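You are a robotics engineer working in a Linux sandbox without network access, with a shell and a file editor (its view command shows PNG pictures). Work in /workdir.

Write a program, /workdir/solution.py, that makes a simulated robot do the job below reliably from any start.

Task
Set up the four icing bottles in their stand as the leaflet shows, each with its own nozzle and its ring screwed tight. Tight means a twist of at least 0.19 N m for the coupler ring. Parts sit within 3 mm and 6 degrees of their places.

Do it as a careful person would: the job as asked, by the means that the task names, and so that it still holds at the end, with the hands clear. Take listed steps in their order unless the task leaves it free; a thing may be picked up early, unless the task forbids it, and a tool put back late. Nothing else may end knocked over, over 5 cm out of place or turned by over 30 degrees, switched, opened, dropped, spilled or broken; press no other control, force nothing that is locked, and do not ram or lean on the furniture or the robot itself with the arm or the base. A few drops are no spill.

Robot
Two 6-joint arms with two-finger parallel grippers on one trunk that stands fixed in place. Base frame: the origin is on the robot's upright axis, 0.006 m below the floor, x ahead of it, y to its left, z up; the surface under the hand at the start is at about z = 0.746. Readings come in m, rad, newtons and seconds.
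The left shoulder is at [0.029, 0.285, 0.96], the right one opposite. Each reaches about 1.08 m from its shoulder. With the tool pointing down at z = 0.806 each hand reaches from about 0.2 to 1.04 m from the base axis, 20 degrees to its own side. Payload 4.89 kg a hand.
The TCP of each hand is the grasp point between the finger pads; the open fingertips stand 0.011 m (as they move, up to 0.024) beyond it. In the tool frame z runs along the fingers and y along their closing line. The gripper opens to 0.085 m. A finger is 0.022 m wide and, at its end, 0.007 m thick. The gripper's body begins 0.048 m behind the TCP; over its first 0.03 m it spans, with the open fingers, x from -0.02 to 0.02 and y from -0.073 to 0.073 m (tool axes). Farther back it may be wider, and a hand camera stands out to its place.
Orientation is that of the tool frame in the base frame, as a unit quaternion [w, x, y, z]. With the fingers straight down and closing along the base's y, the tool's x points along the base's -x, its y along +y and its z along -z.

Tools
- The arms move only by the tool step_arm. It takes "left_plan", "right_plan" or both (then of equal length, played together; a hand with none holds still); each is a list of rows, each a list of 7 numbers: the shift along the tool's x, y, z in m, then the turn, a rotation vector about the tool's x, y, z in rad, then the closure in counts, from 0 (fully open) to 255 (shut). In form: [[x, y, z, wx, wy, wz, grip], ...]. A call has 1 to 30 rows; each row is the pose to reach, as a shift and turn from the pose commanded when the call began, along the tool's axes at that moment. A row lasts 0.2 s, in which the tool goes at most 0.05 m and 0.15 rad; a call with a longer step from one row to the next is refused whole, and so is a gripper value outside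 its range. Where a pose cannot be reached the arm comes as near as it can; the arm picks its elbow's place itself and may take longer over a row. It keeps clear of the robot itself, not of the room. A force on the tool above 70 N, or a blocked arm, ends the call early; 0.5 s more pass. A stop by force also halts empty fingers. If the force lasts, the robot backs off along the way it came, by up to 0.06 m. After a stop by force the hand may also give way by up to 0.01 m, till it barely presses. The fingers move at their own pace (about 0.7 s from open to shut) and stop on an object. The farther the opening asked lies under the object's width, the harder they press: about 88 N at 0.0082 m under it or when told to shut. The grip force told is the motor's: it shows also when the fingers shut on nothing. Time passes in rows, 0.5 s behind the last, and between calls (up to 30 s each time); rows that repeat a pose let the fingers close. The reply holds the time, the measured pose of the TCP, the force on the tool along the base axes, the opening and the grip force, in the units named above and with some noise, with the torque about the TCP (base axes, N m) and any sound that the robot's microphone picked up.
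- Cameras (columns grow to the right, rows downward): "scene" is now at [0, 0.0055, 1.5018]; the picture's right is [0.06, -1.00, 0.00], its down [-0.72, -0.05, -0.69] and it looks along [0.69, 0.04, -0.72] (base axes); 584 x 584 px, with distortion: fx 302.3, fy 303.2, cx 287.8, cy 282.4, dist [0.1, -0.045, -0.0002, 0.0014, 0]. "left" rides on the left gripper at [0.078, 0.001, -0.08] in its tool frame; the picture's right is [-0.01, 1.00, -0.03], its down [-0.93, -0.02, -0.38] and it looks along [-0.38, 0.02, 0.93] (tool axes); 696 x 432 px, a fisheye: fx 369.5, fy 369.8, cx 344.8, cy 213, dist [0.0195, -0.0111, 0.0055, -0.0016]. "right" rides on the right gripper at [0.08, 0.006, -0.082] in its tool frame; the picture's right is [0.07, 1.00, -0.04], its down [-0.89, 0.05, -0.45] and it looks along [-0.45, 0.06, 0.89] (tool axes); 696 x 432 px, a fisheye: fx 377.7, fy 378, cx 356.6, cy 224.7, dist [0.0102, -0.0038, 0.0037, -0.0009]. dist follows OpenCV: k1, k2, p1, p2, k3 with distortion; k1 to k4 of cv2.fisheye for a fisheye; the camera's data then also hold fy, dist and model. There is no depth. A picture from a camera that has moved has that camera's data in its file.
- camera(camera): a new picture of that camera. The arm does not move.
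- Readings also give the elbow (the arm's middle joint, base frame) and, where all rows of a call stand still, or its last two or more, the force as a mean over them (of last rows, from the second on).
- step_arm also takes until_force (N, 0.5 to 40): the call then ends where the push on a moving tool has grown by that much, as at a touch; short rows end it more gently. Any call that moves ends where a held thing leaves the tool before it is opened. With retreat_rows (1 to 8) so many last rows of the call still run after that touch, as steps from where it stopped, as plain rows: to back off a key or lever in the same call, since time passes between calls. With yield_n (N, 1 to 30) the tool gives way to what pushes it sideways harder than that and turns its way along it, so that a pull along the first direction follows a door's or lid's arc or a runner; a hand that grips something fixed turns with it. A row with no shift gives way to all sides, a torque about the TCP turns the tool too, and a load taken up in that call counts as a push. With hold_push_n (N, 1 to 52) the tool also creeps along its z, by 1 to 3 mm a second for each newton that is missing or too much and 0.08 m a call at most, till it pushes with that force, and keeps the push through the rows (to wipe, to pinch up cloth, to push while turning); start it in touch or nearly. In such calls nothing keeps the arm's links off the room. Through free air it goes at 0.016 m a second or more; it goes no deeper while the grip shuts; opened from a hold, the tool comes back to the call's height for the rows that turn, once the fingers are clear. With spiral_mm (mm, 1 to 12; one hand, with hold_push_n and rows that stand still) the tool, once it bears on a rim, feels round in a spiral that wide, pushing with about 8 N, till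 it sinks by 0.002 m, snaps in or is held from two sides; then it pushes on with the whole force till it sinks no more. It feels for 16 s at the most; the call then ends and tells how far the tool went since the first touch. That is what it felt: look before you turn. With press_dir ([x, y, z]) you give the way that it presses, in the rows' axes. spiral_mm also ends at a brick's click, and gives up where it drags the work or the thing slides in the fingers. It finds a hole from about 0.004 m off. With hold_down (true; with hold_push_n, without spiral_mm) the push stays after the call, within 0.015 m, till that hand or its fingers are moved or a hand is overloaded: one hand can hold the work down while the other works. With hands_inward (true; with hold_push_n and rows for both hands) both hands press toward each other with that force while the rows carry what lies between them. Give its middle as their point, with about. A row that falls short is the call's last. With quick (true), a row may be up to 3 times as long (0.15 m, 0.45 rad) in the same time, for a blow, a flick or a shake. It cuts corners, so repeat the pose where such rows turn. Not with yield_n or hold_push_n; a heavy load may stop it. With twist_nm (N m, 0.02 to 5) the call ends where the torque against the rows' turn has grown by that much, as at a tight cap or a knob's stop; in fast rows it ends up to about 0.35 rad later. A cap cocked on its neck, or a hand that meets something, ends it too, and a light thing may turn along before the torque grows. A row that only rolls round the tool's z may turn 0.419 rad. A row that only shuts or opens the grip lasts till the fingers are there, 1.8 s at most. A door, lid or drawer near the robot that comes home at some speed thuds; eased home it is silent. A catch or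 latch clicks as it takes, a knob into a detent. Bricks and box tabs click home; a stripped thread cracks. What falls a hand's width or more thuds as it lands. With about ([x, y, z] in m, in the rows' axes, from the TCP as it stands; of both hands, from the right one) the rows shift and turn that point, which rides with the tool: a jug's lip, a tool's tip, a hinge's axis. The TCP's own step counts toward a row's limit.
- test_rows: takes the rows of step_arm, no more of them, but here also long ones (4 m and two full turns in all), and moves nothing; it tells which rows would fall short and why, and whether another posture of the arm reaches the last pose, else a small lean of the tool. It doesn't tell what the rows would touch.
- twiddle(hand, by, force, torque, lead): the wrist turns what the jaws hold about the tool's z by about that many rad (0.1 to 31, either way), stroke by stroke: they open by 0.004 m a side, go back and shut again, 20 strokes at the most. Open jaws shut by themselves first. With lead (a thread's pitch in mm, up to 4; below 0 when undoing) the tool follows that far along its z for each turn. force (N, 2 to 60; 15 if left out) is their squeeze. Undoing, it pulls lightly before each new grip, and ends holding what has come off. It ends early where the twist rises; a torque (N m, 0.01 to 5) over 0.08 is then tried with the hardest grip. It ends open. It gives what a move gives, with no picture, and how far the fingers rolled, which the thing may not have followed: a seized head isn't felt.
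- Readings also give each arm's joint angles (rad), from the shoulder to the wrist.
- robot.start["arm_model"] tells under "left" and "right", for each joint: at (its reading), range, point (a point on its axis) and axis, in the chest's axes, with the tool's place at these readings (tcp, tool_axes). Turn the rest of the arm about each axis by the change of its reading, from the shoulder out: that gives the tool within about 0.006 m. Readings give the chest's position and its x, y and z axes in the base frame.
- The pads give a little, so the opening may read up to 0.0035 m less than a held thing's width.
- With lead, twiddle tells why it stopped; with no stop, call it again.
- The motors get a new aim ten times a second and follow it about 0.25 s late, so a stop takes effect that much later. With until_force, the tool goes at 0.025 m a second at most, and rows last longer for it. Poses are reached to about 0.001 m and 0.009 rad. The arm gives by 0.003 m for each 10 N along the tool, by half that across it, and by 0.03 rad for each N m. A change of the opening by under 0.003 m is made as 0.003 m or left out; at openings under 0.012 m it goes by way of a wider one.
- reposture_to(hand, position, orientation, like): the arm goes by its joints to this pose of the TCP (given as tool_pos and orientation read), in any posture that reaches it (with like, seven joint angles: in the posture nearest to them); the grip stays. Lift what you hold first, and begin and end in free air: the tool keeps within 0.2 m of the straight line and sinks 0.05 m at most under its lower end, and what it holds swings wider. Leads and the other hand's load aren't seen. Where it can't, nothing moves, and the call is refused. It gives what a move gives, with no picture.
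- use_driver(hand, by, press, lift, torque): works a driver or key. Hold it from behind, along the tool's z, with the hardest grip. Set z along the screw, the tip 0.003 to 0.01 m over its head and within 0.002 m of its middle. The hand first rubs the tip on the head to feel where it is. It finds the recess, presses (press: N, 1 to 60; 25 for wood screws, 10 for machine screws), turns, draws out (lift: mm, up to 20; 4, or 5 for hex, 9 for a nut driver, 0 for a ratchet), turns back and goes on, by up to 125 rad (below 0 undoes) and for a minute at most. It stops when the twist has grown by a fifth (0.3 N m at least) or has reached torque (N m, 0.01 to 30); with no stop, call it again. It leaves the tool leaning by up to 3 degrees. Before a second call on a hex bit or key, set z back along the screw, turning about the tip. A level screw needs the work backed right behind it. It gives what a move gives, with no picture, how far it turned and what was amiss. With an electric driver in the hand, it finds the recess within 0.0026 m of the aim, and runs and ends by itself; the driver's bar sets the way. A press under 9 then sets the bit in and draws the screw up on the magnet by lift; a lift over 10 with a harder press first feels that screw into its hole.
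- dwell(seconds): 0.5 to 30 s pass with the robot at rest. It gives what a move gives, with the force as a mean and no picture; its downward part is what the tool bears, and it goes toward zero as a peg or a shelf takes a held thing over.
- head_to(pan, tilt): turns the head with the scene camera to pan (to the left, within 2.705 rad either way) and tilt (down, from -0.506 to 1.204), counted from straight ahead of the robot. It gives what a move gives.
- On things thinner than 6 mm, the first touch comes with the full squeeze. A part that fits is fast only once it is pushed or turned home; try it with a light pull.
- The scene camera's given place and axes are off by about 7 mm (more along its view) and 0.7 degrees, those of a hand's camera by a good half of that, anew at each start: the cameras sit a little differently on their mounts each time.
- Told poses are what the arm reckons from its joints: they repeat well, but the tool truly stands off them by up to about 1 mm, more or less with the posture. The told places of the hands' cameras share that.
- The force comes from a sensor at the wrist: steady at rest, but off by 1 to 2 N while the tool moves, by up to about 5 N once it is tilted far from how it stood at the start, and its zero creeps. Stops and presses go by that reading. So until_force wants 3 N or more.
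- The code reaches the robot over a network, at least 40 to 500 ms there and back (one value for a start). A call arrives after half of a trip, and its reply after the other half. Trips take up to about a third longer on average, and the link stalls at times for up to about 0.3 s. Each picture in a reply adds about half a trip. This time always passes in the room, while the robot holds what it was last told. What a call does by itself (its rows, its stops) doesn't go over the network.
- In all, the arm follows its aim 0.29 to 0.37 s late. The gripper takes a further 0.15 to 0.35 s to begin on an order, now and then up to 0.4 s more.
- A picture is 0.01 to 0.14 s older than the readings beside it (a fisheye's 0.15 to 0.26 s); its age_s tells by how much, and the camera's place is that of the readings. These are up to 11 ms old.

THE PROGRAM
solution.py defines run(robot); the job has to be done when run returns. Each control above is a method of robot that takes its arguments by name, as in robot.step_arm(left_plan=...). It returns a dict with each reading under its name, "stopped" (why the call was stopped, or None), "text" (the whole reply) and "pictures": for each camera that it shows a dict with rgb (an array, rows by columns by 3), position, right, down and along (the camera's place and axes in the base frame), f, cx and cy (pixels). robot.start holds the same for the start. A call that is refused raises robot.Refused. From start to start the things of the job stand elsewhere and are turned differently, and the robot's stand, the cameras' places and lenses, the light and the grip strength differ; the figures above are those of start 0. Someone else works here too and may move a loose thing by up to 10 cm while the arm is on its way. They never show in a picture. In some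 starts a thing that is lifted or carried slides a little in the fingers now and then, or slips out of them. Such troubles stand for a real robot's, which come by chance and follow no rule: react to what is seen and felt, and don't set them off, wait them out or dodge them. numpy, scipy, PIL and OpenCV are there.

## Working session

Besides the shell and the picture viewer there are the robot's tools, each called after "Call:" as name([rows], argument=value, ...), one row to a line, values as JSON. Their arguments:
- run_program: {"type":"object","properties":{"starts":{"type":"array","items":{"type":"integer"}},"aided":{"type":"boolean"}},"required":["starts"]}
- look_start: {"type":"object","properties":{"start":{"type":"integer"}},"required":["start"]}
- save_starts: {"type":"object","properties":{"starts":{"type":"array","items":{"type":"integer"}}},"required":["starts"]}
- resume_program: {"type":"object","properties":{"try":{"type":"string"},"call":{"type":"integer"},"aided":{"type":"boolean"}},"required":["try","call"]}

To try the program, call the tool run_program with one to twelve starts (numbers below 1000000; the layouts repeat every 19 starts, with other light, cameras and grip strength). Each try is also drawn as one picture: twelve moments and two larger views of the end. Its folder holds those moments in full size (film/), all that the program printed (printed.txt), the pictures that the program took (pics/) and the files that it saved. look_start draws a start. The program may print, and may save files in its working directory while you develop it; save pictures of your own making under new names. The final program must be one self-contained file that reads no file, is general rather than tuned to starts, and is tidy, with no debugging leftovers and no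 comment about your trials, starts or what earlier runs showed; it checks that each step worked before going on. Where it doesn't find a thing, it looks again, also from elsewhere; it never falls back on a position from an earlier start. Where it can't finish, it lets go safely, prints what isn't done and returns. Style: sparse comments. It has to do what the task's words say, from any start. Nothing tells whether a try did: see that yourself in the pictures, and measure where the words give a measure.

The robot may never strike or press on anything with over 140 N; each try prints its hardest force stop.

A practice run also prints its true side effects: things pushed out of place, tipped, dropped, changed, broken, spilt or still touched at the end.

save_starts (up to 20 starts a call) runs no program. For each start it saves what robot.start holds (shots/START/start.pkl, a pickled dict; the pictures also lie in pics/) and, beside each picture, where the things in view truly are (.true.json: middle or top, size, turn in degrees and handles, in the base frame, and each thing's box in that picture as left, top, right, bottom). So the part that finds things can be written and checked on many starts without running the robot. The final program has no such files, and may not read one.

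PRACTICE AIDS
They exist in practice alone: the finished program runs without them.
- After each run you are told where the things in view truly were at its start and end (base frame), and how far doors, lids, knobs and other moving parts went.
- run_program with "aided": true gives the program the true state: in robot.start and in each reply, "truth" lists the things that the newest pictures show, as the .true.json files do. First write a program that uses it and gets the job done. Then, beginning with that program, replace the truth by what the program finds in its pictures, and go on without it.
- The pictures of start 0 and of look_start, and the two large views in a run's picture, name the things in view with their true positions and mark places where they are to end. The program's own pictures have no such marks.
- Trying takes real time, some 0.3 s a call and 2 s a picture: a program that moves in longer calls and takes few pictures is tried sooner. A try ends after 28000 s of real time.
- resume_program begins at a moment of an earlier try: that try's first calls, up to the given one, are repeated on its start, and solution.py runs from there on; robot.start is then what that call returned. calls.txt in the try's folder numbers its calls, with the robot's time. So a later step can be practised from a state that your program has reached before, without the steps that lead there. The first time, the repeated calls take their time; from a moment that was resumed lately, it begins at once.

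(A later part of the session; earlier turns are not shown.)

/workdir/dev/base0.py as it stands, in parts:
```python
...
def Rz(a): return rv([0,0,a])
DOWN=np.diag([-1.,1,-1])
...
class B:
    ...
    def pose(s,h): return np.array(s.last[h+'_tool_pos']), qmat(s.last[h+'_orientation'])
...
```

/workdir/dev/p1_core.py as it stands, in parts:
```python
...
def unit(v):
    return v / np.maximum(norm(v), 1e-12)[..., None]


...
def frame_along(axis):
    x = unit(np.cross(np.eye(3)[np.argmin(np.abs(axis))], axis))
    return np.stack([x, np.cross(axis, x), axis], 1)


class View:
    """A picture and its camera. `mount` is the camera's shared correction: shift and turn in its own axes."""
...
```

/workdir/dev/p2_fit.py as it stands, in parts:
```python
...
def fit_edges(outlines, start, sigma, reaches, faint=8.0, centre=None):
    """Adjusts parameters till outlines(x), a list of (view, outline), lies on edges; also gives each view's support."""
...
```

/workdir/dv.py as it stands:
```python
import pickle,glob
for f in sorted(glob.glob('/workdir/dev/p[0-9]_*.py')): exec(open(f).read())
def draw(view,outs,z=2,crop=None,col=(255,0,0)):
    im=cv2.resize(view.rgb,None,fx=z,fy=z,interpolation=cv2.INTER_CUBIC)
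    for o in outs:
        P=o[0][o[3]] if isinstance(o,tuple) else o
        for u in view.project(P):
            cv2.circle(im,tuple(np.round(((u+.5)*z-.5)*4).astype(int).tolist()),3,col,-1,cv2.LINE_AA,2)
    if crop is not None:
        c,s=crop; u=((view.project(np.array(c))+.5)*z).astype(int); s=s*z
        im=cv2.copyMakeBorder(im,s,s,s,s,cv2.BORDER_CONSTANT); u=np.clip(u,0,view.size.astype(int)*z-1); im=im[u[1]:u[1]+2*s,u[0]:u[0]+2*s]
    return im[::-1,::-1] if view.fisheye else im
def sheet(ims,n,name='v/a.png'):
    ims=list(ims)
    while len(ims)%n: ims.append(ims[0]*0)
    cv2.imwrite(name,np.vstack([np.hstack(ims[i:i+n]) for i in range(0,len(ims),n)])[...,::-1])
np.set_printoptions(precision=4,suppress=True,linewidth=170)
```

View /workdir/v/a.png

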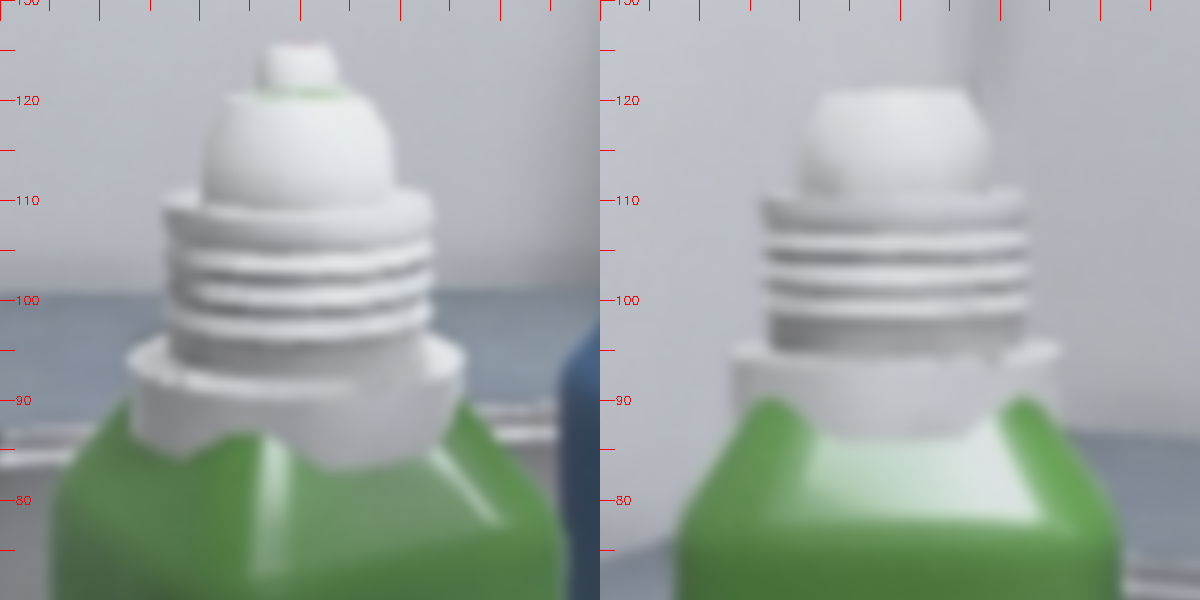

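View /workdir/v/b.png

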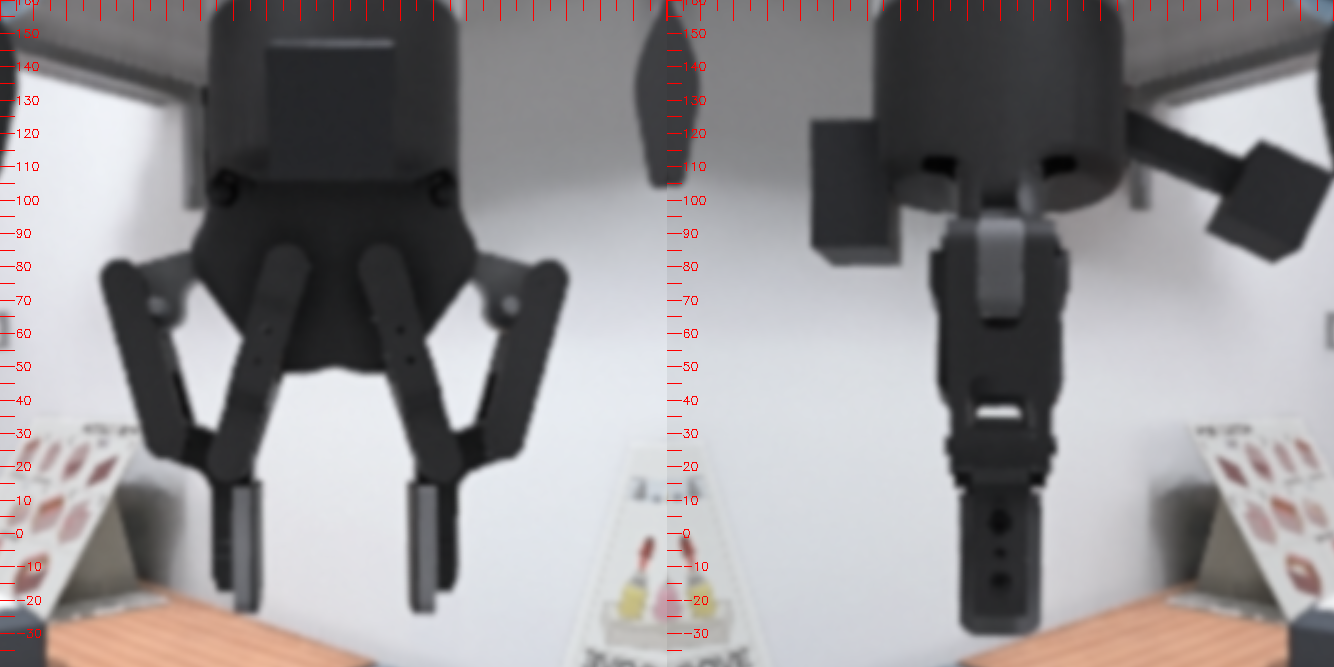

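```bash
cd /workdir; cat >> dev/p2_fit.py <<'E'


class Lathe:
    """A solid of revolution, given as (height, radius) from its base up; marks are (height, radius, sign) circles."""

    def __init__(self, profile, marks=(), sign=0, count=40):
        self.z, self.r = np.array(profile, float).T / 1000
        self.marks = [(z / 1000, r / 1000, s) for z, r, s in marks]
        self.sign, self.count = sign, count
        self.height, self.radius = self.z[-1], self.r.max()

    def radius_at(self, z):
        return np.interp(z, self.z + 1e-7 * np.arange(len(self.z)), self.r, left=-1, right=-1)

    def hides(self, points, eye, margin=0.0):
        """Which points, in the solid's own axes, it covers from the eye."""
        along = unit(eye - points)[:, None] * np.linspace(0.001, 1.2 * self.height + self.radius, 24)[:, None]
        q = points[:, None] + along
        return (np.hypot(q[..., 0], q[..., 1]) < self.radius_at(q[..., 2]) + margin).any(1)

    def outline(self, base, axis, eye):
        toward = eye - base
        x = unit(toward - axis * (toward @ axis) + 1e-7 * frame_along(axis)[:, 0])
        frame = np.stack([x, np.cross(axis, x), axis], 1)
        e = toward @ frame
        z, r = np.r_[self.z[0], self.z, self.z[-1]], np.r_[0, self.r, 0]
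        dz, dr = np.diff(z), np.diff(r)

        def facing(i, cos):
            return dz[i] * (e[0] * cos - r[i]) - dr[i] * (e[2] - z[i]) > 0

        def circle(height, radius):
            a = np.linspace(0, 2 * np.pi, max(8, int(self.count * radius / self.radius)), endpoint=False)
            return (np.stack([radius * np.cos(a), radius * np.sin(a), 0 * a + height], 1),
                    np.stack([-np.sin(a), np.cos(a), 0 * a], 1), np.cos(a))

        parts = []
        for i in range(1, len(z) - 1):
            if dr[i - 1] * dz[i] - dz[i - 1] * dr[i] > 0.3 * np.hypot(dz[i], dr[i]) * np.hypot(dz[i - 1], dr[i - 1]):
                points, tangents, cos = circle(z[i], r[i])
                below, above = facing(i - 1, cos), facing(i, cos)
                parts.append((points, tangents * np.where(above, 1, -1)[:, None], self.sign, below != above))
            if dz[i] > 0.003 and i < len(z) - 2:
                cos = (r[i] + dr[i] / dz[i] * (e[2] - z[i])) / e[0]
                s = np.linspace(0, 1, 2 + int(dz[i] * self.count / self.radius / 6))[:-1]
                s = s + 0.5 / len(s)
                for side in (1, -1):
                    c = np.clip(cos, -1, 1)
                    radial = vec(c, side * np.sqrt(1 - c * c), 0)
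                    points = np.outer(r[i] + s * dr[i], radial) + np.outer(z[i] + s * dz[i], UP)
                    tangent = side * unit(dr[i] * radial + dz[i] * UP)
                    parts.append((points, np.tile(tangent, (len(s), 1)), self.sign, np.full(len(s), abs(cos) < 0.98)))
        for height, radius, sign in self.marks:
            points, tangents, _ = circle(height, radius)
            up = 1 if height > self.z[0] else -1
            parts.append((points, up * tangents, sign, np.full(len(points), up * (e[2] - height) > 0.2 * e[0])))
        points, tangents, used = (np.concatenate([p[k] for p in parts]) for k in (0, 1, 3))
        signs = np.concatenate([np.full(len(p[0]), p[2]) for p in parts])
        used[used] = ~self.hides(points[used], e, -3e-4)
        return base + points @ frame.T, tangents @ frame.T, signs, used
E
cat > t2.py <<'E'
from dv import *
R=pickle.load(open('runs/005_start0/recs.pkl','rb'))
mr=np.load('v/mr.npy');ml=np.load('v/ml.npy')
ims=[]
def go(idx,base,mk,g0,mount=mr,s=50):
    V=[View(R[i]['pic'],mount) for i in idx]
    def outl(x):
        L=mk(x[3:]); return [(v,L.outline(x[:3],UP,v.eye)) for v in V]
    x,sup=fit_edges(outl,np.r_[base,g0],[.002]*2+[.0007]+[1.0]*len(g0),(6,4,3,2,2,2),faint=5)
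    print(x[:3]-base,x[3:].round(2),sup.tolist())
    for v,o in outl(x): ims.append(draw(v,[o],3,(x[:3]+UP*mk(x[3:]).height/2,s)))
for idx,b,h,rt in [((11,12),(0.664,-0.17,0.76),40,6),((13,14),(0.684,-0.246,0.76),44,4),((15,16),(0.757,-0.36,0.75),36,6.5),((17,18),(0.538,-0.168,0.746),42,2)]:
    go(idx,vec(*b),lambda g:Lathe([(0,g[0]),(1.5,g[0]),(1.5,g[1]),(12,g[2]),(h+g[4],g[3])]),[13,11.5,10.5,rt,0])
go((19,20,21),vec(0.498,-0.349,0.746),lambda g:Lathe([(0,g[0]),(15,g[0]),(16,g[0]-.8)],[(16,g[1],-1)],sign=1),[17.8,12])
go((28,29,30),vec(0.538,0.391,0.75),lambda g:Lathe([(90,g[0]),(95,g[0]),(95,g[1]),(110,g[1]),(110,g[2]),(116,g[3]),(120,g[4])],[(120,g[5],0)],sign=0),[16.5,13.3,9.6,9.2,7.3,5],ml)
sheet(ims,5)
E
sed -i 's/x\[:3\]+UP\*mk(x\[3:\]).height\/2/x[:3]+UP*(mk(x[3:]).height+mk(x[3:]).z[0])\/2/' t2.py; python3 t2.py
```

```text
Traceback (most recent call last):
  File "/workdir/t2.py", line 13, in <module>
    go(idx,vec(*b),lambda g:Lathe([(0,g[0]),(1.5,g[0]),(1.5,g[1]),(12,g[2]),(h+g[4],g[3])]),[13,11.5,10.5,rt,0])
    ~~^^^^^^^^^^^^^^^^^^^^^^^^^^^^^^^^^^^^^^^^^^^^^^^^^^^^^^^^^^^^^^^^^^^^^^^^^^^^^^^^^^^^^^^^^^^^^^^^^^^^^^^^^^
  File "/workdir/t2.py", line 9, in go
    x,sup=fit_edges(outl,np.r_[base,g0],[.002]*2+[.0007]+[1.0]*len(g0),(6,4,3,2,2,2),faint=5)
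          ~~~~~~~~~^^^^^^^^^^^^^^^^^^^^^^^^^^^^^^^^^^^^^^^^^^^^^^^^^^^^^^^^^^^^^^^^^^^^^^^^^^
  File "<string>", line 51, in fit_edges
ValueError: operands could not be broadcast together with shapes (272,2) (268,2) 
```

View /workdir/v/a.png

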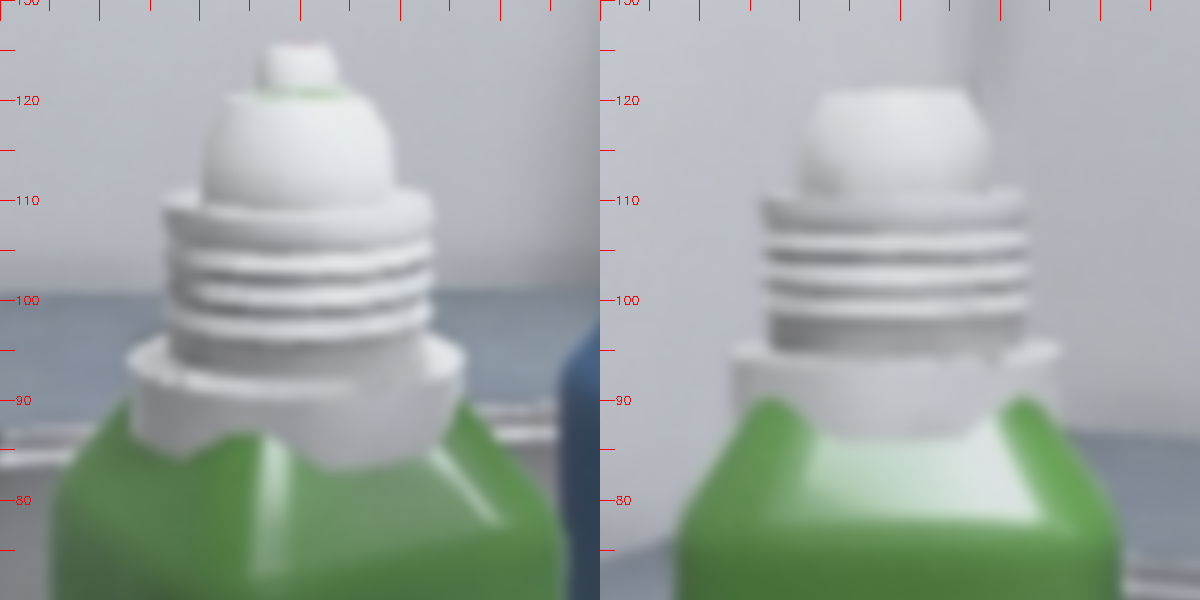

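```bash
cd /workdir; python3 - <<'E'
s=open('dev/p2_fit.py').read()
s=s.replace("max(8, int(self.count * radius / self.radius))","self.count if radius > 0.0085 else self.count // 2")
s=s.replace("s = np.linspace(0, 1, 2 + int(dz[i] * self.count / self.radius / 6))[:-1]","s = np.linspace(0, 1, 4 if dz[i] < 0.008 else 7 if dz[i] < 0.02 else 15)[:-1]")
open('dev/p2_fit.py','w').write(s)
E
python3 t2.py
```

```text
[ 0.0005 -0.0006  0.0006] [13.25 11.36 10.71  5.33 -0.56] [[45, 52], [71, 76]]
[ 0.0015 -0.0006  0.0003] [13.21 11.69 10.66  4.54 -0.64] [[43, 52], [74, 76]]
[0.0005 0.0003 0.    ] [13.09 13.14 10.67  6.12 -0.09] [[46, 49], [63, 89]]
[ 0.0015 -0.0004 -0.0005] [13.55 11.22 11.66  2.42 -1.46] [[54, 79], [67, 80]]
[0.0009 0.0003 0.0005] [17.93 11.76] [[71, 80], [78, 92], [79, 92]]
[0.0004 0.0004 0.0002] [16.53 13.39  9.63  9.41  7.21  5.27] [[112, 143], [87, 104], [54, 78]]
```

View /workdir/v/a.png

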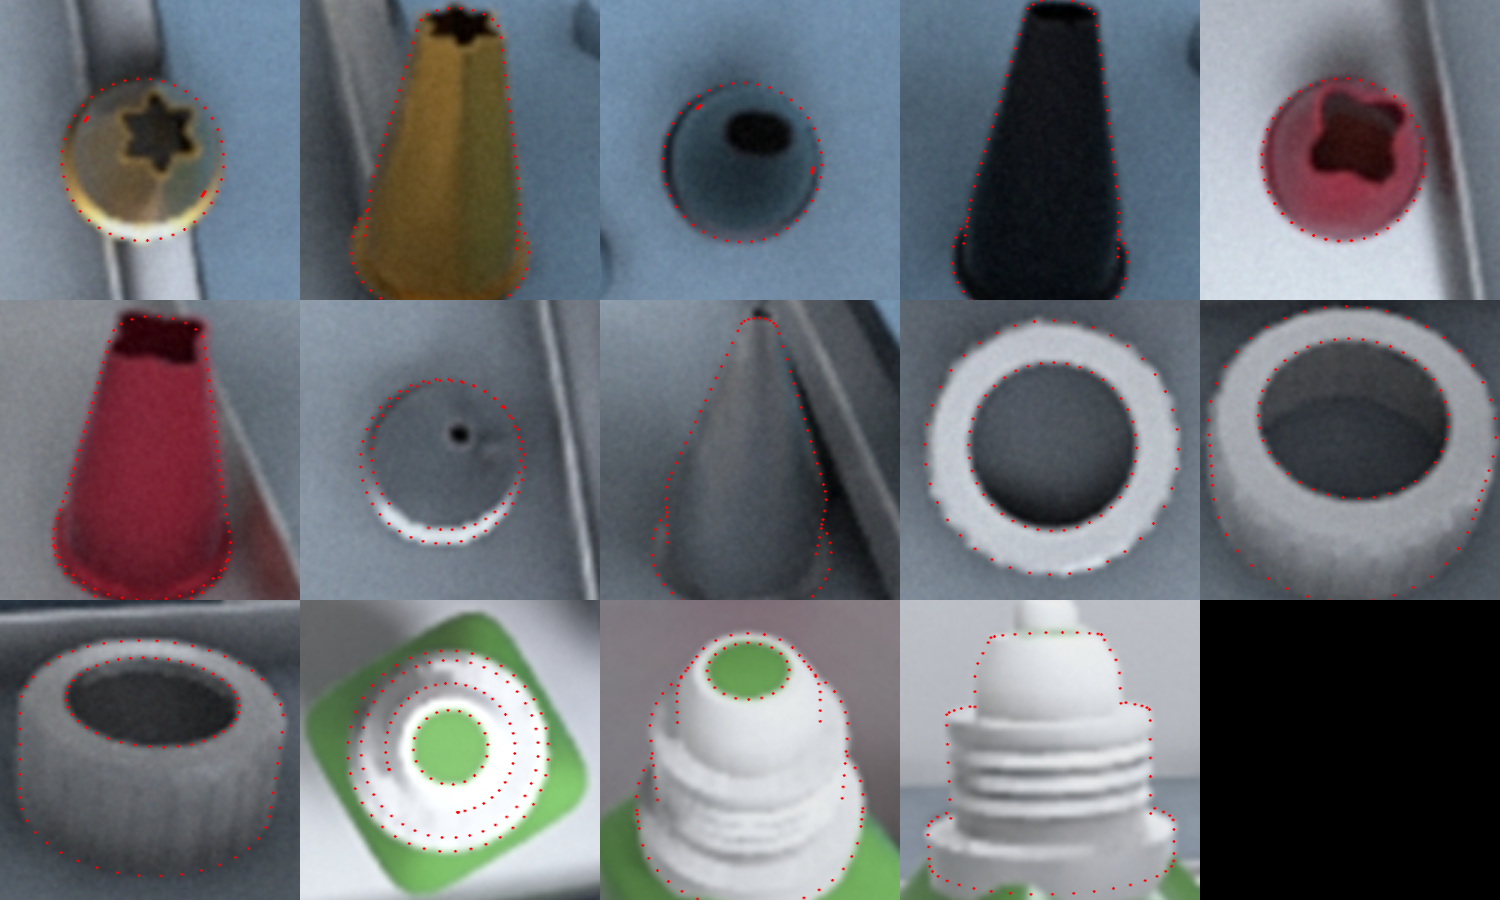

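```bash
cd /workdir
cat dev/base0.py > solution.py; cat >> solution.py <<'E'
def run(robot):
    b=B(robot)
    recs=[]
    def shot(h,tag,names=()):
        r=robot.camera(camera=h)
        recs.append(dict(tag=tag,hand=h,pic=r['pictures'][h],truth=r['truth'],last={k:v for k,v in b.last.items() if k not in('pictures','truth')}))
        pickle.dump(recs,open('recs.pkl','wb'))
        print(tag,[(t['name'],t['centre'],t['yaw'],t['tilt']) for t in r['truth'] if t['name'] in names and (t['name']!='coupler ring' or t['centre'][2]>0.78)])
    def rep(h,tag):
        r=b.last; print(tag,r[h+'_tool_pos'],r[h+'_force'],r[h+'_torque'],r[h+'_grip_width'],r[h+'_finger_force'],r['stopped'],[l for l in r['text'].split('\n') if not l.startswith(('left','right','chest','head','t:'))])
    cnt=lambda w: float(np.clip((0.0851-w)/0.000333,0,255))
    c=np.array([0.4897,-0.0347,0.786]); Q=Rz(np.radians(-175))
    pk=c+Q@[-0.105,0.013,0]
    h='left'
    Rg=Rz(np.radians(14))@DOWN
    b.go(h,[0.5805,0.3322,0.93],Rg,grip=cnt(0.056))
    b.go(h,[0.5805,0.3322,0.75+0.082],Rg,hold=1); rep(h,'down')
    b.go(h,grip=cnt(0.038),hold=3); rep(h,'grip')
    b.go(h,[0.5805,0.3322,0.98],Rg,hold=1); rep(h,'lift'); shot(h,'held',['blue icing bottle'])
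    Rp=Rz(np.radians(5))@DOWN
    b.go(h,[*pk[:2],0.98],Rp)
    b.go(h,[*pk[:2],0.786+0.082+0.005],Rp,hold=1); rep(h,'above'); 
    b.go(h,[*pk[:2],0.786+0.082+0.005],Rp,hold=1); rep(h,'above'); shot(h,'above',['blue icing bottle'])
    b.go(h,[*pk[:2],0.746+0.082],Rp,v=0.004,until_force=6); rep(h,'in')
    b.go(h,grip=cnt(0.056),hold=3); rep(h,'open')
    b.go(h,[*pk[:2],0.95],Rp,hold=1); shot(h,'placed',['blue icing bottle','bottle stand'])
    b.go(h,[0.55,0.3,1.0],DOWN)
    T={t['name']:t for t in recs[-1]['truth']}
    z0=T['blue icing bottle']['foot_top_z'][0]
    h='right'
    n=np.array([0.5388,-0.168,0.746])
    Rg=Rz(np.radians(-79))@DOWN
    b.go(h,n+[0,0,0.12],Rg,grip=cnt(0.04))
    b.go(h,n+[0,0,0.024+0.001],Rg,hold=1); rep(h,'down')
    b.go(h,grip=cnt(0.019),hold=3); rep(h,'grip')
    b.go(h,n+[0,0,0.2],Rg,hold=1); rep(h,'lift'); shot(h,'held',['round icing nozzle'])
    Rp=Rz(np.radians(5))@DOWN
    b.go(h,[*pk[:2],0.95],Rp)
    b.go(h,[*pk[:2],z0+0.125+0.025],Rp,hold=1); rep(h,'above'); shot(h,'above',['round icing nozzle'])
    b.go(h,[*pk[:2],z0+0.10+0.025],Rp,v=0.003,until_force=5); rep(h,'on'); shot(h,'on',['round icing nozzle'])
    b.go(h,grip=cnt(0.04),hold=3); rep(h,'open')
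    b.go(h,[*pk[:2],0.97],Rp,hold=1); shot(h,'placed',['round icing nozzle','blue icing bottle'])
    n=np.array([0.4988,-0.3487,0.746])
    Rg=DOWN
    b.go(h,n+[0,0,0.22],Rg,grip=cnt(0.05))
    b.go(h,n+[0,0,0.023+0.003],Rg,hold=1); rep(h,'down')
    b.go(h,grip=cnt(0.031),hold=3); rep(h,'grip')
    b.go(h,n+[0,0,0.22],Rg,hold=1); rep(h,'lift'); shot(h,'held',['coupler ring'])
    b.go(h,[*pk[:2],0.97],Rp)
    b.go(h,[*pk[:2],z0+0.155+0.026],Rp,hold=1); rep(h,'above'); shot(h,'above',['coupler ring'])
    b.go(h,[*pk[:2],z0+0.09+0.026],Rp,v=0.004,until_force=5); rep(h,'on'); shot(h,'on',['coupler ring'])
    for k in range(2):
        b.last=robot.twiddle(hand=h,by=25,force=15,torque=0.22,lead=3); rep(h,'tw'); print(b.last['text']); shot(h,'tw',['coupler ring','bottle stand','blue icing bottle','round icing nozzle'])
    b.go(h,[*pk[:2],0.97],Rp,hold=1,grip=cnt(0.05)); shot(h,'placed',['coupler ring','bottle stand','blue icing bottle'])
E
```

```text
(no output)
```

Call:
run_program(starts=[0], aided=true)

```text
start 0: the program ran to its end; ended at 169 s after 43 calls; force stops 0; side effects: none; picture: runs/006_start0/film.png
truly, at the start (base frame, m): bottle stand middle [0.489, -0.035, 0.766], turned -175.0 degrees; blue icing bottle middle [0.58, 0.332, 0.81], turned -76.0 degrees; green icing bottle middle [0.538, 0.391, 0.81], turned -150.0 degrees; pink icing bottle middle [0.729, 0.389, 0.81], turned 75.0 degrees; yellow icing bottle middle [0.749, 0.272, 0.81], turned 98.0 degrees; round icing nozzle middle [0.538, -0.168, 0.767], turned -40.0 degrees; star icing nozzle middle [0.664, -0.17, 0.78], turned 157.0 degrees; petal icing nozzle middle [0.684, -0.246, 0.782], turned 176.0 degrees; drop icing nozzle middle [0.757, -0.36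, 0.768], turned -145.0 degrees; coupler ring middle [0.513, -0.213, 0.768], turned -108.0 degrees; coupler ring middle [0.498, -0.349, 0.754], turned -82.0 degrees; coupler ring middle [0.603, -0.371, 0.758], turned -98.0 degrees; coupler ring middle [0.59, -0.301, 0.768], turned 13.0 degrees; nozzle pan middle [0.678, -0.276, 0.757], turned -79.0 degrees; bottle pan middle [0.663, 0.345, 0.753], turned -82.0 degrees
truly, at the end (base frame, m): bottle stand middle [0.489, -0.035, 0.766], turned -175.0 degrees; blue icing bottle middle [0.595, -0.039, 0.818], turned -84.0 degrees; green icing bottle middle [0.538, 0.391, 0.81], turned -150.0 degrees; pink icing bottle middle [0.729, 0.389, 0.81], turned 75.0 degrees; yellow icing bottle middle [0.749, 0.272, 0.81], turned 98.0 degrees; round icing nozzle middle [0.595, -0.039, 0.889], turned 51.0 degrees; star icing nozzle middle [0.664, -0.17, 0.78], turned 157.0 degrees; petal icing nozzle middle [0.684, -0.246, 0.782], turned 176.0 degrees; drop icing nozzle middle [0.757, -0.36, 0.768], turned -145.0 degrees; coupler ring middle [0.513, -0.213, 0.768], turned -108.0 degrees; coupler ring middle [0.595, -0.039, 0.864], turned -76.0 degrees; coupler ring middle [0.603, -0.371, 0.758], turned -98.0 degrees; coupler ring middle [0.59, -0.301, 0.768], turned 13.0 degrees; bottle pan middle [0.663, 0.345, 0.753], turned -82.0 degrees; nozzle pan middle [0.678, -0.276, 0.757], turned -79.0 degrees; leaflet middle [0.968, -0.022, 0.879], turned -88.0 degrees
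e: [0.1, 0.1, 0.3]
left_mean force: [0.04, 0.1, 0.31]
left_torque: [-0.02, -0.01, -0.01]
left_grip_width: 0.0561
left_finger_force: 0.0
left_joint angles: [-0.03, 0.049, 0.0, 1.897, 1.95, 1.571, -0.03]
left_elbow: [0.0809, 0.4139, 1.3849]
right_tool_pos: [0.5953, -0.0387, 0.884]
right_orientation: [-0.008, 0.885, 0.465, -0.002]
right_force: [0.2, 0.0, 0.2]
right_mean force: [0.16, 0.07, 0.01]
right_torque: [0.0, 0.02, 0.0]
right_grip_width: 0.0521
right_finger_force: 0.0
right_joint angles: [0.407, 0.513, 0.0, 1.604, 2.112, 1.555, 2.583]
right_elbow: [0.2489, -0.3311, 1.3299]
chest position: [0.0001, -0.0, 0.9599]
chest axes: [[1.0, 0.0, 0.0], [0.0, 1.0, 0.0], [0.0, 0.0, 1.0]]
head pan, tilt: [0.063, 0.803]
fingers rolled: 17.977
strokes: 7
tw [('bottle stand', [0.489, -0.035, 0.766], -175.0, 0), ('blue icing bottle', [0.595, -0.039, 0.818], -88.0, 0), ('round icing nozzle', [0.594, -0.039, 0.889], 47.0, 0), ('coupler ring', [0.595, -0.039, 0.865], -25.0, 0)]
tw [0.5947, -0.04, 0.8842] [0.3, 0.1, 0.2] [-0.01, 0.05, 0.02] 0.0528 0.1 the twist at the wrist rose to the torque asked for ['fingers rolled: 0.75', 'strokes: 2', 'stopped: the twist at the wrist rose to the torque asked for']
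t: 164.4
left_tool_pos: [0.5502, 0.3003, 0.9994]
left_orientation: [0.003, 0.0, 1.0, 0.0]
left_force: [0.1, 0.2, 0.2]
left_mean force: [0.09, 0.2, 0.29]
left_torque: [-0.04, 0.01, 0.0]
left_grip_width: 0.0561
left_finger_force: 0.0
left_joint angles: [-0.03, 0.049, 0.0, 1.897, 1.95, 1.571, -0.03]
left_elbow: [0.0809, 0.4139, 1.3849]
right_tool_pos: [0.5947, -0.04, 0.8842]
right_orientation: [0.003, -0.519, 0.855, 0.0]
right_force: [0.3, 0.1, 0.2]
right_mean force: [0.38, 0.06, 0.19]
right_torque: [-0.01, 0.05, 0.02]
right_grip_width: 0.0528
right_finger_force: 0.1
right_joint angles: [0.412, 0.51, 0.0, 1.614, 2.128, 1.569, -0.679]
right_elbow: [0.2472, -0.331, 1.3309]
chest position: [0.0001, -0.0, 0.9599]
chest axes: [[1.0, 0.0, 0.0], [0.0, 1.0, 0.0], [0.0, 0.0, 1.0]]
head pan, tilt: [0.063, 0.803]
fingers rolled: 0.75
strokes: 2
stopped: the twist at the wrist rose to the torque asked for
tw [('bottle stand', [0.489, -0.035, 0.766], -175.0, 0), ('blue icing bottle', [0.595, -0.039, 0.818], -84.0, 0), ('round icing nozzle', [0.595, -0.039, 0.889], 51.0, 0), ('coupler ring', [0.595, -0.039, 0.864], -76.0, 0)]
placed [('bottle stand', [0.489, -0.035, 0.766], -175.0, 0), ('blue icing bottle', [0.595, -0.039, 0.818], -84.0, 0), ('coupler ring', [0.595, -0.039, 0.864], -76.0, 0)]
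```

```bash
cd /workdir; grep -vE '^(left_|right_|chest|head)' runs/006_start0/printed.txt | cut -c1-260 | head -42; tail -8 runs/006_start0/calls.txt; python3 - <<'E'
from dv import *
R=pickle.load(open('runs/006_start0/recs.pkl','rb'))
sheet([r['pic']['rgb'][::-1,::-1][20:320,200:500] for r in R],5)
print([r['tag'] for r in R])
E
```

```text
down [0.5802, 0.3317, 0.8317] [0.2, 0.0, 0.5] [-0.01, 0.03, 0.01] 0.0564 0.0 None []
grip [0.5802, 0.3318, 0.832] [-0.1, 0.1, 0.4] [-0.01, 0.0, 0.0] 0.0416 25.9 None []
lift [0.5804, 0.3327, 0.9803] [0.3, -0.1, -2.3] [0.01, 0.03, 0.0] 0.0416 25.8 None []
held [('blue icing bottle', [0.58, 0.333, 0.958], -76.0, 1)]
above [0.5956, -0.0382, 0.8731] [0.0, 0.1, -1.3] [-0.03, 0.01, 0.01] 0.0416 26.1 None []
above [0.5958, -0.0391, 0.8732] [-0.1, 0.1, -1.3] [-0.03, -0.02, 0.0] 0.0416 25.4 None []
above [('blue icing bottle', [0.595, -0.039, 0.851], -85.0, 1)]
in [0.595, -0.0383, 0.8401] [0.2, 0.5, -1.3] [-0.07, 0.02, 0.0] 0.0416 25.0 stopped in row 11 (left hand): the force on the tool changed by as much as was asked; the commanded pose now lies on the row's line, as far along as the tool got ["stopped in row 11 (l
open [0.5951, -0.0384, 0.8404] [0.1, 0.3, 0.4] [-0.03, 0.01, 0.01] 0.0561 0.1 None []
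placed [('bottle stand', [0.489, -0.035, 0.766], -175.0, 0), ('blue icing bottle', [0.595, -0.038, 0.818], -85.0, 0)]
down [0.5395, -0.1682, 0.7705] [0.2, 0.2, 0.7] [-0.01, 0.04, 0.01] 0.0396 0.0 None []
grip [0.5395, -0.1681, 0.7714] [0.5, 0.0, 2.9] [-0.01, 0.09, 0.0] 0.0224 25.1 None []
lift [0.5385, -0.1682, 0.9452] [0.6, 0.0, -0.5] [0.02, 0.11, 0.02] 0.0221 24.2 None []
held [('round icing nozzle', [0.538, -0.168, 0.94], -32.0, 0)]
above [0.5954, -0.0387, 0.9076] [0.3, 0.2, 0.7] [-0.03, 0.05, 0.0] 0.0221 23.9 None []
above [('round icing nozzle', [0.595, -0.039, 0.903], 52.0, 0)]
on [0.5951, -0.0386, 0.8938] [0.1, 0.4, 0.7] [-0.07, 0.06, 0.01] 0.0221 24.2 stopped in row 7 (right hand): the force on the tool changed by as much as was asked; the commanded pose now lies on the row's line, as far along as the tool got ["stopped in row 7 (r
on [('round icing nozzle', [0.595, -0.039, 0.889], 52.0, 0)]
open [0.5951, -0.0385, 0.8938] [0.3, 0.0, 0.7] [0.01, 0.06, 0.0] 0.0403 0.0 None []
placed [('blue icing bottle', [0.595, -0.038, 0.818], -85.0, 0), ('round icing nozzle', [0.595, -0.039, 0.889], 52.0, 0)]
down [0.4996, -0.3498, 0.7719] [0.5, -0.1, 0.8] [0.04, 0.11, 0.01] 0.0505 0.0 None []
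grip [0.4996, -0.3499, 0.772] [0.6, -0.1, 0.6] [0.03, 0.12, 0.01] 0.0356 34.1 None []
lift [0.4989, -0.3481, 0.9662] [0.2, -0.3, -0.5] [0.02, 0.06, 0.0] 0.0356 34.1 None []
held [('coupler ring', [0.498, -0.348, 0.948], -82.0, 0)]
above [0.5952, -0.0393, 0.9393] [0.4, 0.3, 0.3] [-0.07, 0.07, 0.01] 0.0356 34.2 None []
above [('coupler ring', [0.594, -0.039, 0.921], -77.0, 0)]
on [0.5953, -0.0387, 0.8913] [0.3, 0.1, 1.1] [0.01, 0.06, 0.02] 0.0356 34.5 stopped in row 15 (right hand): the force on the tool changed by as much as was asked; the commanded pose now lies on the row's line, as far along as the tool got ["stopped in row 15 (
on [('coupler ring', [0.594, -0.039, 0.873], -77.0, 0)]
tw [0.5953, -0.0387, 0.884] [0.2, 0.0, 0.2] [0.0, 0.02, 0.0] 0.0521 0.0 None ['fingers rolled: 17.977', 'strokes: 7']
t: 138.9
fingers rolled: 17.977
strokes: 7
tw [('bottle stand', [0.489, -0.035, 0.766], -175.0, 0), ('blue icing bottle', [0.595, -0.039, 0.818], -88.0, 0), ('round icing nozzle', [0.594, -0.039, 0.889], 47.0, 0), ('coupler ring', [0.595, -0.039, 0.865], -25.0, 0)]
tw [0.5947, -0.04, 0.8842] [0.3, 0.1, 0.2] [-0.01, 0.05, 0.02] 0.0528 0.1 the twist at the wrist rose to the torque asked for ['fingers rolled: 0.75', 'strokes: 2', 'stopped: the twist at the wrist rose to the torque asked for']
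t: 164.4
fingers rolled: 0.75
strokes: 2
stopped: the twist at the wrist rose to the torque asked for
tw [('bottle stand', [0.489, -0.035, 0.766], -175.0, 0), ('blue icing bottle', [0.595, -0.039, 0.818], -84.0, 0), ('round icing nozzle', [0.595, -0.039, 0.889], 51.0, 0), ('coupler ring', [0.595, -0.039, 0.864], -76.0, 0)]
placed [('bottle stand', [0.489, -0.035, 0.766], -175.0, 0), ('blue icing bottle', [0.595, -0.039, 0.818], -84.0, 0), ('coupler ring', [0.595, -0.039, 0.864], -76.0, 0)]
36 70.1 s step_arm
37 70.4 s camera
38 138.9 s twiddle
39 139.3 s camera
40 164.4 s twiddle
41 164.8 s camera
42 168.0 s step_arm
43 168.3 s camera
['held', 'above', 'placed', 'held', 'above', 'on', 'placed', 'held', 'above', 'on', 'tw', 'tw', 'placed']
```

View /workdir/v/a.png

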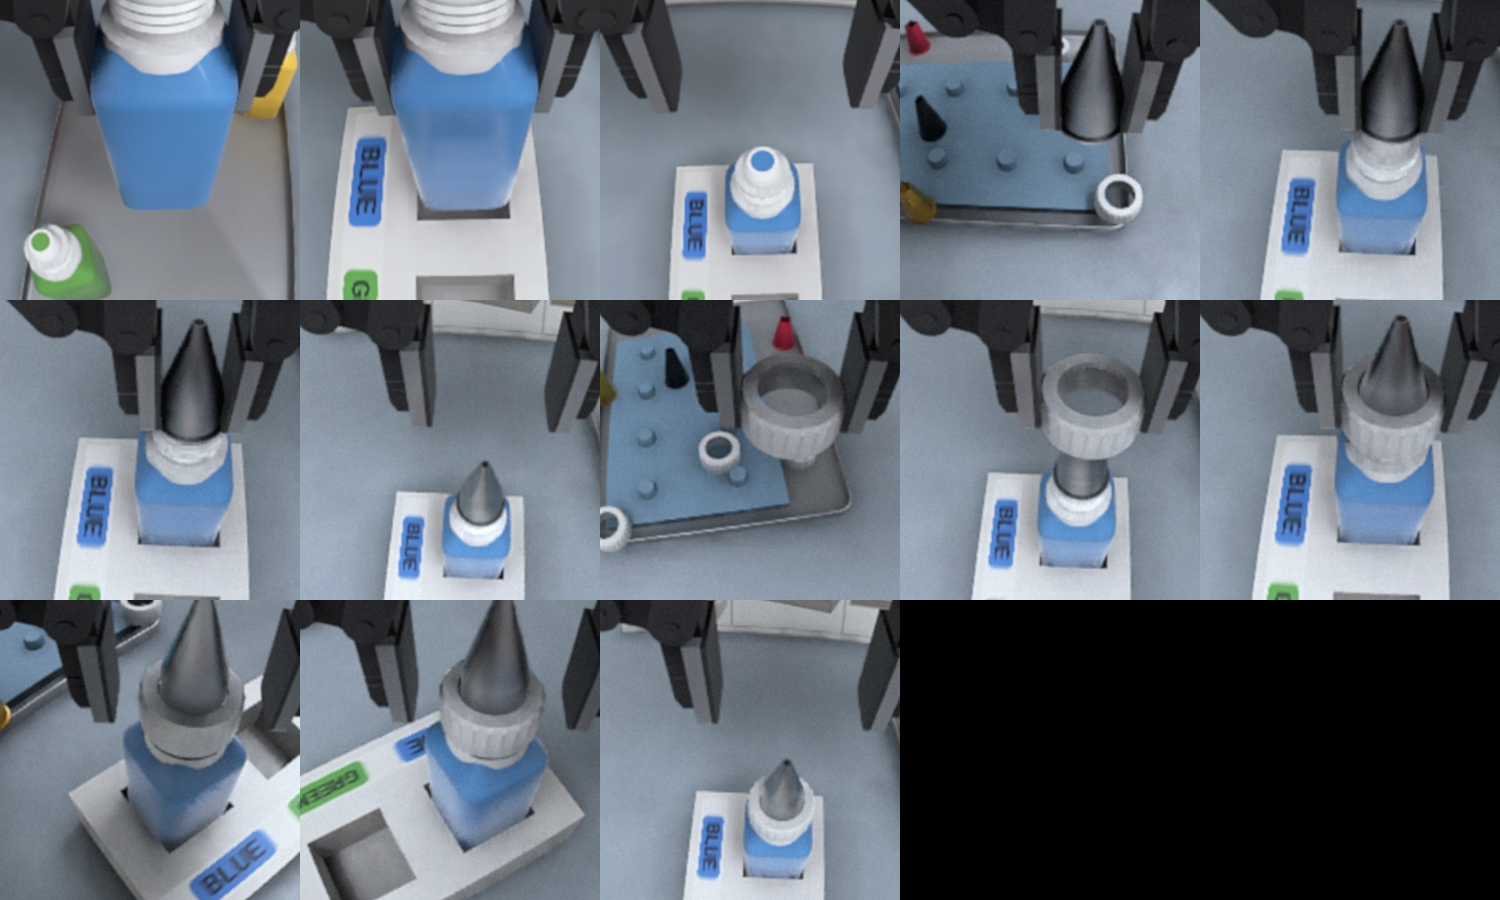

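```bash
cd /workdir
cat dev/base0.py > solution.py; cat >> solution.py <<'E'
def run(robot):
    b=B(robot); b.last=robot.dwell(seconds=0.5)
    def rep(h,tag):
        r=b.last; print(tag,r[h+'_tool_pos'],r[h+'_joint angles'][-1],r[h+'_force'],r[h+'_torque'],r[h+'_grip_width'],r[h+'_finger_force'],[l[:150] for l in r['text'].split('\n') if not l.startswith(('left','right','chest','head','t:'))])
    def tr():
        r=robot.camera(camera='right'); print('   ',[(t['name'],t['centre'],t['yaw'],t['tilt']) for t in r['truth'] if t['name'] in ('bottle stand','blue icing bottle') or (t['name']=='coupler ring' and t['centre'][2]>0.8)])
    h='right'
    p,R=b.pose(h)
    b.go(h,p,R@Rz(-2.5),grip=100,w=0.15); rep(h,'back')
    b.go(h,grip=180,hold=4); rep(h,'grip'); tr()
    for k in range(26):
        b.last=robot.step_arm(right_plan=[[0,0,0.00002*i,0,0,0.04*i,180] for i in (1,2)]); rep(h,k)
        if k%4==3: tr()
E
```

```text
(no output)
```

Call:
resume_program(try="runs/006_start0", call=39, aided=true)

```text
start 0: the program ran to its end; ended at 189 s after 36 calls; force stops 0; side effects: icing ring1 is still touched; picture: runs/007_start0/film.png
truly, at the start (base frame, m): bottle stand middle [0.489, -0.035, 0.766], turned -175.0 degrees; blue icing bottle middle [0.58, 0.332, 0.81], turned -76.0 degrees; green icing bottle middle [0.538, 0.391, 0.81], turned -150.0 degrees; pink icing bottle middle [0.729, 0.389, 0.81], turned 75.0 degrees; yellow icing bottle middle [0.749, 0.272, 0.81], turned 98.0 degrees; round icing nozzle middle [0.538, -0.168, 0.767], turned -40.0 degrees; star icing nozzle middle [0.664, -0.17, 0.78], turned 157.0 degrees; petal icing nozzle middle [0.684, -0.246, 0.782], turned 176.0 degrees; drop icing nozzle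 middle [0.757, -0.36, 0.768], turned -145.0 degrees; coupler ring middle [0.513, -0.213, 0.768], turned -108.0 degrees; coupler ring middle [0.498, -0.349, 0.754], turned -82.0 degrees; coupler ring middle [0.603, -0.371, 0.758], turned -98.0 degrees; coupler ring middle [0.59, -0.301, 0.768], turned 13.0 degrees; nozzle pan middle [0.678, -0.276, 0.757], turned -79.0 degrees; bottle pan middle [0.663, 0.345, 0.753], turned -82.0 degrees
truly, at the end (base frame, m): bottle stand middle [0.504, 0.018, 0.766], turned 153.0 degrees; blue icing bottle middle [0.593, -0.041, 0.818], turned -120.0 degrees; green icing bottle middle [0.538, 0.391, 0.81], turned -150.0 degrees; pink icing bottle middle [0.729, 0.389, 0.81], turned 75.0 degrees; yellow icing bottle middle [0.749, 0.272, 0.81], turned 98.0 degrees; round icing nozzle middle [0.593, -0.04, 0.889], turned 15.0 degrees; star icing nozzle middle [0.664, -0.17, 0.78], turned 157.0 degrees; petal icing nozzle middle [0.684, -0.246, 0.782], turned 176.0 degrees; drop icing nozzle middle [0.757, -0.36, 0.768], turned -145.0 degrees; coupler ring middle [0.513, -0.213, 0.768], turned -108.0 degrees; coupler ring middle [0.594, -0.04, 0.864], turned -113.0 degrees; coupler ring middle [0.603, -0.371, 0.758], turned -98.0 degrees; coupler ring middle [0.59, -0.301, 0.768], turned 13.0 degrees; nozzle pan middle [0.678, -0.276, 0.757], turned -79.0 degrees; bottle pan middle [0.663, 0.345, 0.753], turned -82.0 degrees; leaflet middle [0.968, -0.022, 0.879], turned -88.0 degrees
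0.0347 76.1 []
7 [0.5957, -0.0386, 0.8836] 0.719 [1.8, -0.5, 0.0] [0.03, -0.09, 0.14] 0.0347 76.0 []
    [('bottle stand', [0.489, -0.035, 0.766], -175.0, 0), ('blue icing bottle', [0.595, -0.039, 0.818], -88.0, 0), ('coupler ring', [0.595, -0.038, 0.865], -62.0, 0)]
8 [0.5959, -0.0388, 0.8836] 0.794 [1.1, -0.8, 0.1] [0.05, -0.13, 0.19] 0.0347 76.0 []
9 [0.5956, -0.0388, 0.8835] 0.876 [0.6, -1.3, -0.4] [0.06, -0.23, 0.24] 0.0347 76.0 []
10 [0.5959, -0.0388, 0.8835] 0.949 [0.4, -0.7, 0.2] [0.01, -0.19, 0.27] 0.0347 75.9 []
11 [0.5957, -0.0389, 0.8835] 1.03 [1.6, -0.4, 0.2] [0.01, -0.17, 0.3] 0.0347 75.7 []
    [('bottle stand', [0.489, -0.035, 0.766], -175.0, 0), ('blue icing bottle', [0.595, -0.039, 0.818], -89.0, 0), ('coupler ring', [0.595, -0.039, 0.864], -80.0, 0)]
12 [0.595, -0.0396, 0.8838] 1.087 [-0.3, -1.8, 0.0] [-0.02, -0.06, 1.02] 0.0347 76.2 []
13 [0.5943, -0.0397, 0.8838] 1.175 [-2.9, -4.3, 0.1] [-0.03, 0.1, 0.78] 0.0353 76.9 []
14 [0.5938, -0.0397, 0.8838] 1.253 [-2.6, -4.2, 0.3] [-0.08, 0.06, 0.88] 0.0353 77.3 []
15 [0.5933, -0.0393, 0.8837] 1.333 [-3.1, -4.5, 1.3] [-0.04, -0.01, 0.77] 0.0353 78.1 []
    [('bottle stand', [0.49, -0.013, 0.766], 172.0, 0), ('blue icing bottle', [0.593, -0.04, 0.818], -102.0, 1), ('coupler ring', [0.593, -0.039, 0.864], -94.0, 1)]
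16 [0.5936, -0.0395, 0.8838] 1.414 [-4.4, -4.5, 1.4] [-0.06, 0.12, 0.81] 0.0353 79.1 []
17 [0.5937, -0.0389, 0.8837] 1.496 [-3.9, -3.1, 0.3] [-0.01, 0.05, 0.75] 0.0356 79.0 []
18 [0.5932, -0.0392, 0.8837] 1.578 [-5.7, -4.4, 2.1] [-0.09, 0.12, 0.79] 0.0356 80.9 []
19 [0.5934, -0.0394, 0.8836] 1.655 [-4.4, -2.3, 0.5] [-0.05, 0.05, 0.82] 0.0356 81.7 []
    [('bottle stand', [0.5, 0.009, 0.766], 159.0, 0), ('blue icing bottle', [0.593, -0.041, 0.818], -115.0, 1), ('coupler ring', [0.593, -0.04, 0.864], -107.0, 1)]
20 [0.5934, -0.0391, 0.8835] 1.737 [-4.5, -1.9, 0.2] [-0.01, 0.12, 0.83] 0.036 82.4 []
21 [0.5935, -0.0388, 0.8835] 1.819 [-4.7, -3.2, 0.4] [0.02, 0.08, 0.81] 0.036 83.4 []
22 [0.5937, -0.0389, 0.8834] 1.904 [-4.5, -2.1, 0.9] [0.0, 0.07, 0.72] 0.036 82.7 []
23 [0.5941, -0.0389, 0.8834] 1.991 [-4.2, -1.1, 0.7] [-0.03, 0.06, 0.41] 0.0356 80.2 []
    [('bottle stand', [0.504, 0.018, 0.766], 153.0, 0), ('blue icing bottle', [0.593, -0.041, 0.818], -120.0, 1), ('coupler ring', [0.594, -0.04, 0.864], -112.0, 1)]
24 [0.5944, -0.0386, 0.8834] 2.07 [-2.6, -0.2, 0.3] [-0.04, 0.03, 0.44] 0.0347 76.0 []
25 [0.5943, -0.0382, 0.8834] 2.131 [-3.5, -0.9, 0.2] [0.04, -0.08, 1.01] 0.0347 75.5 []
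```

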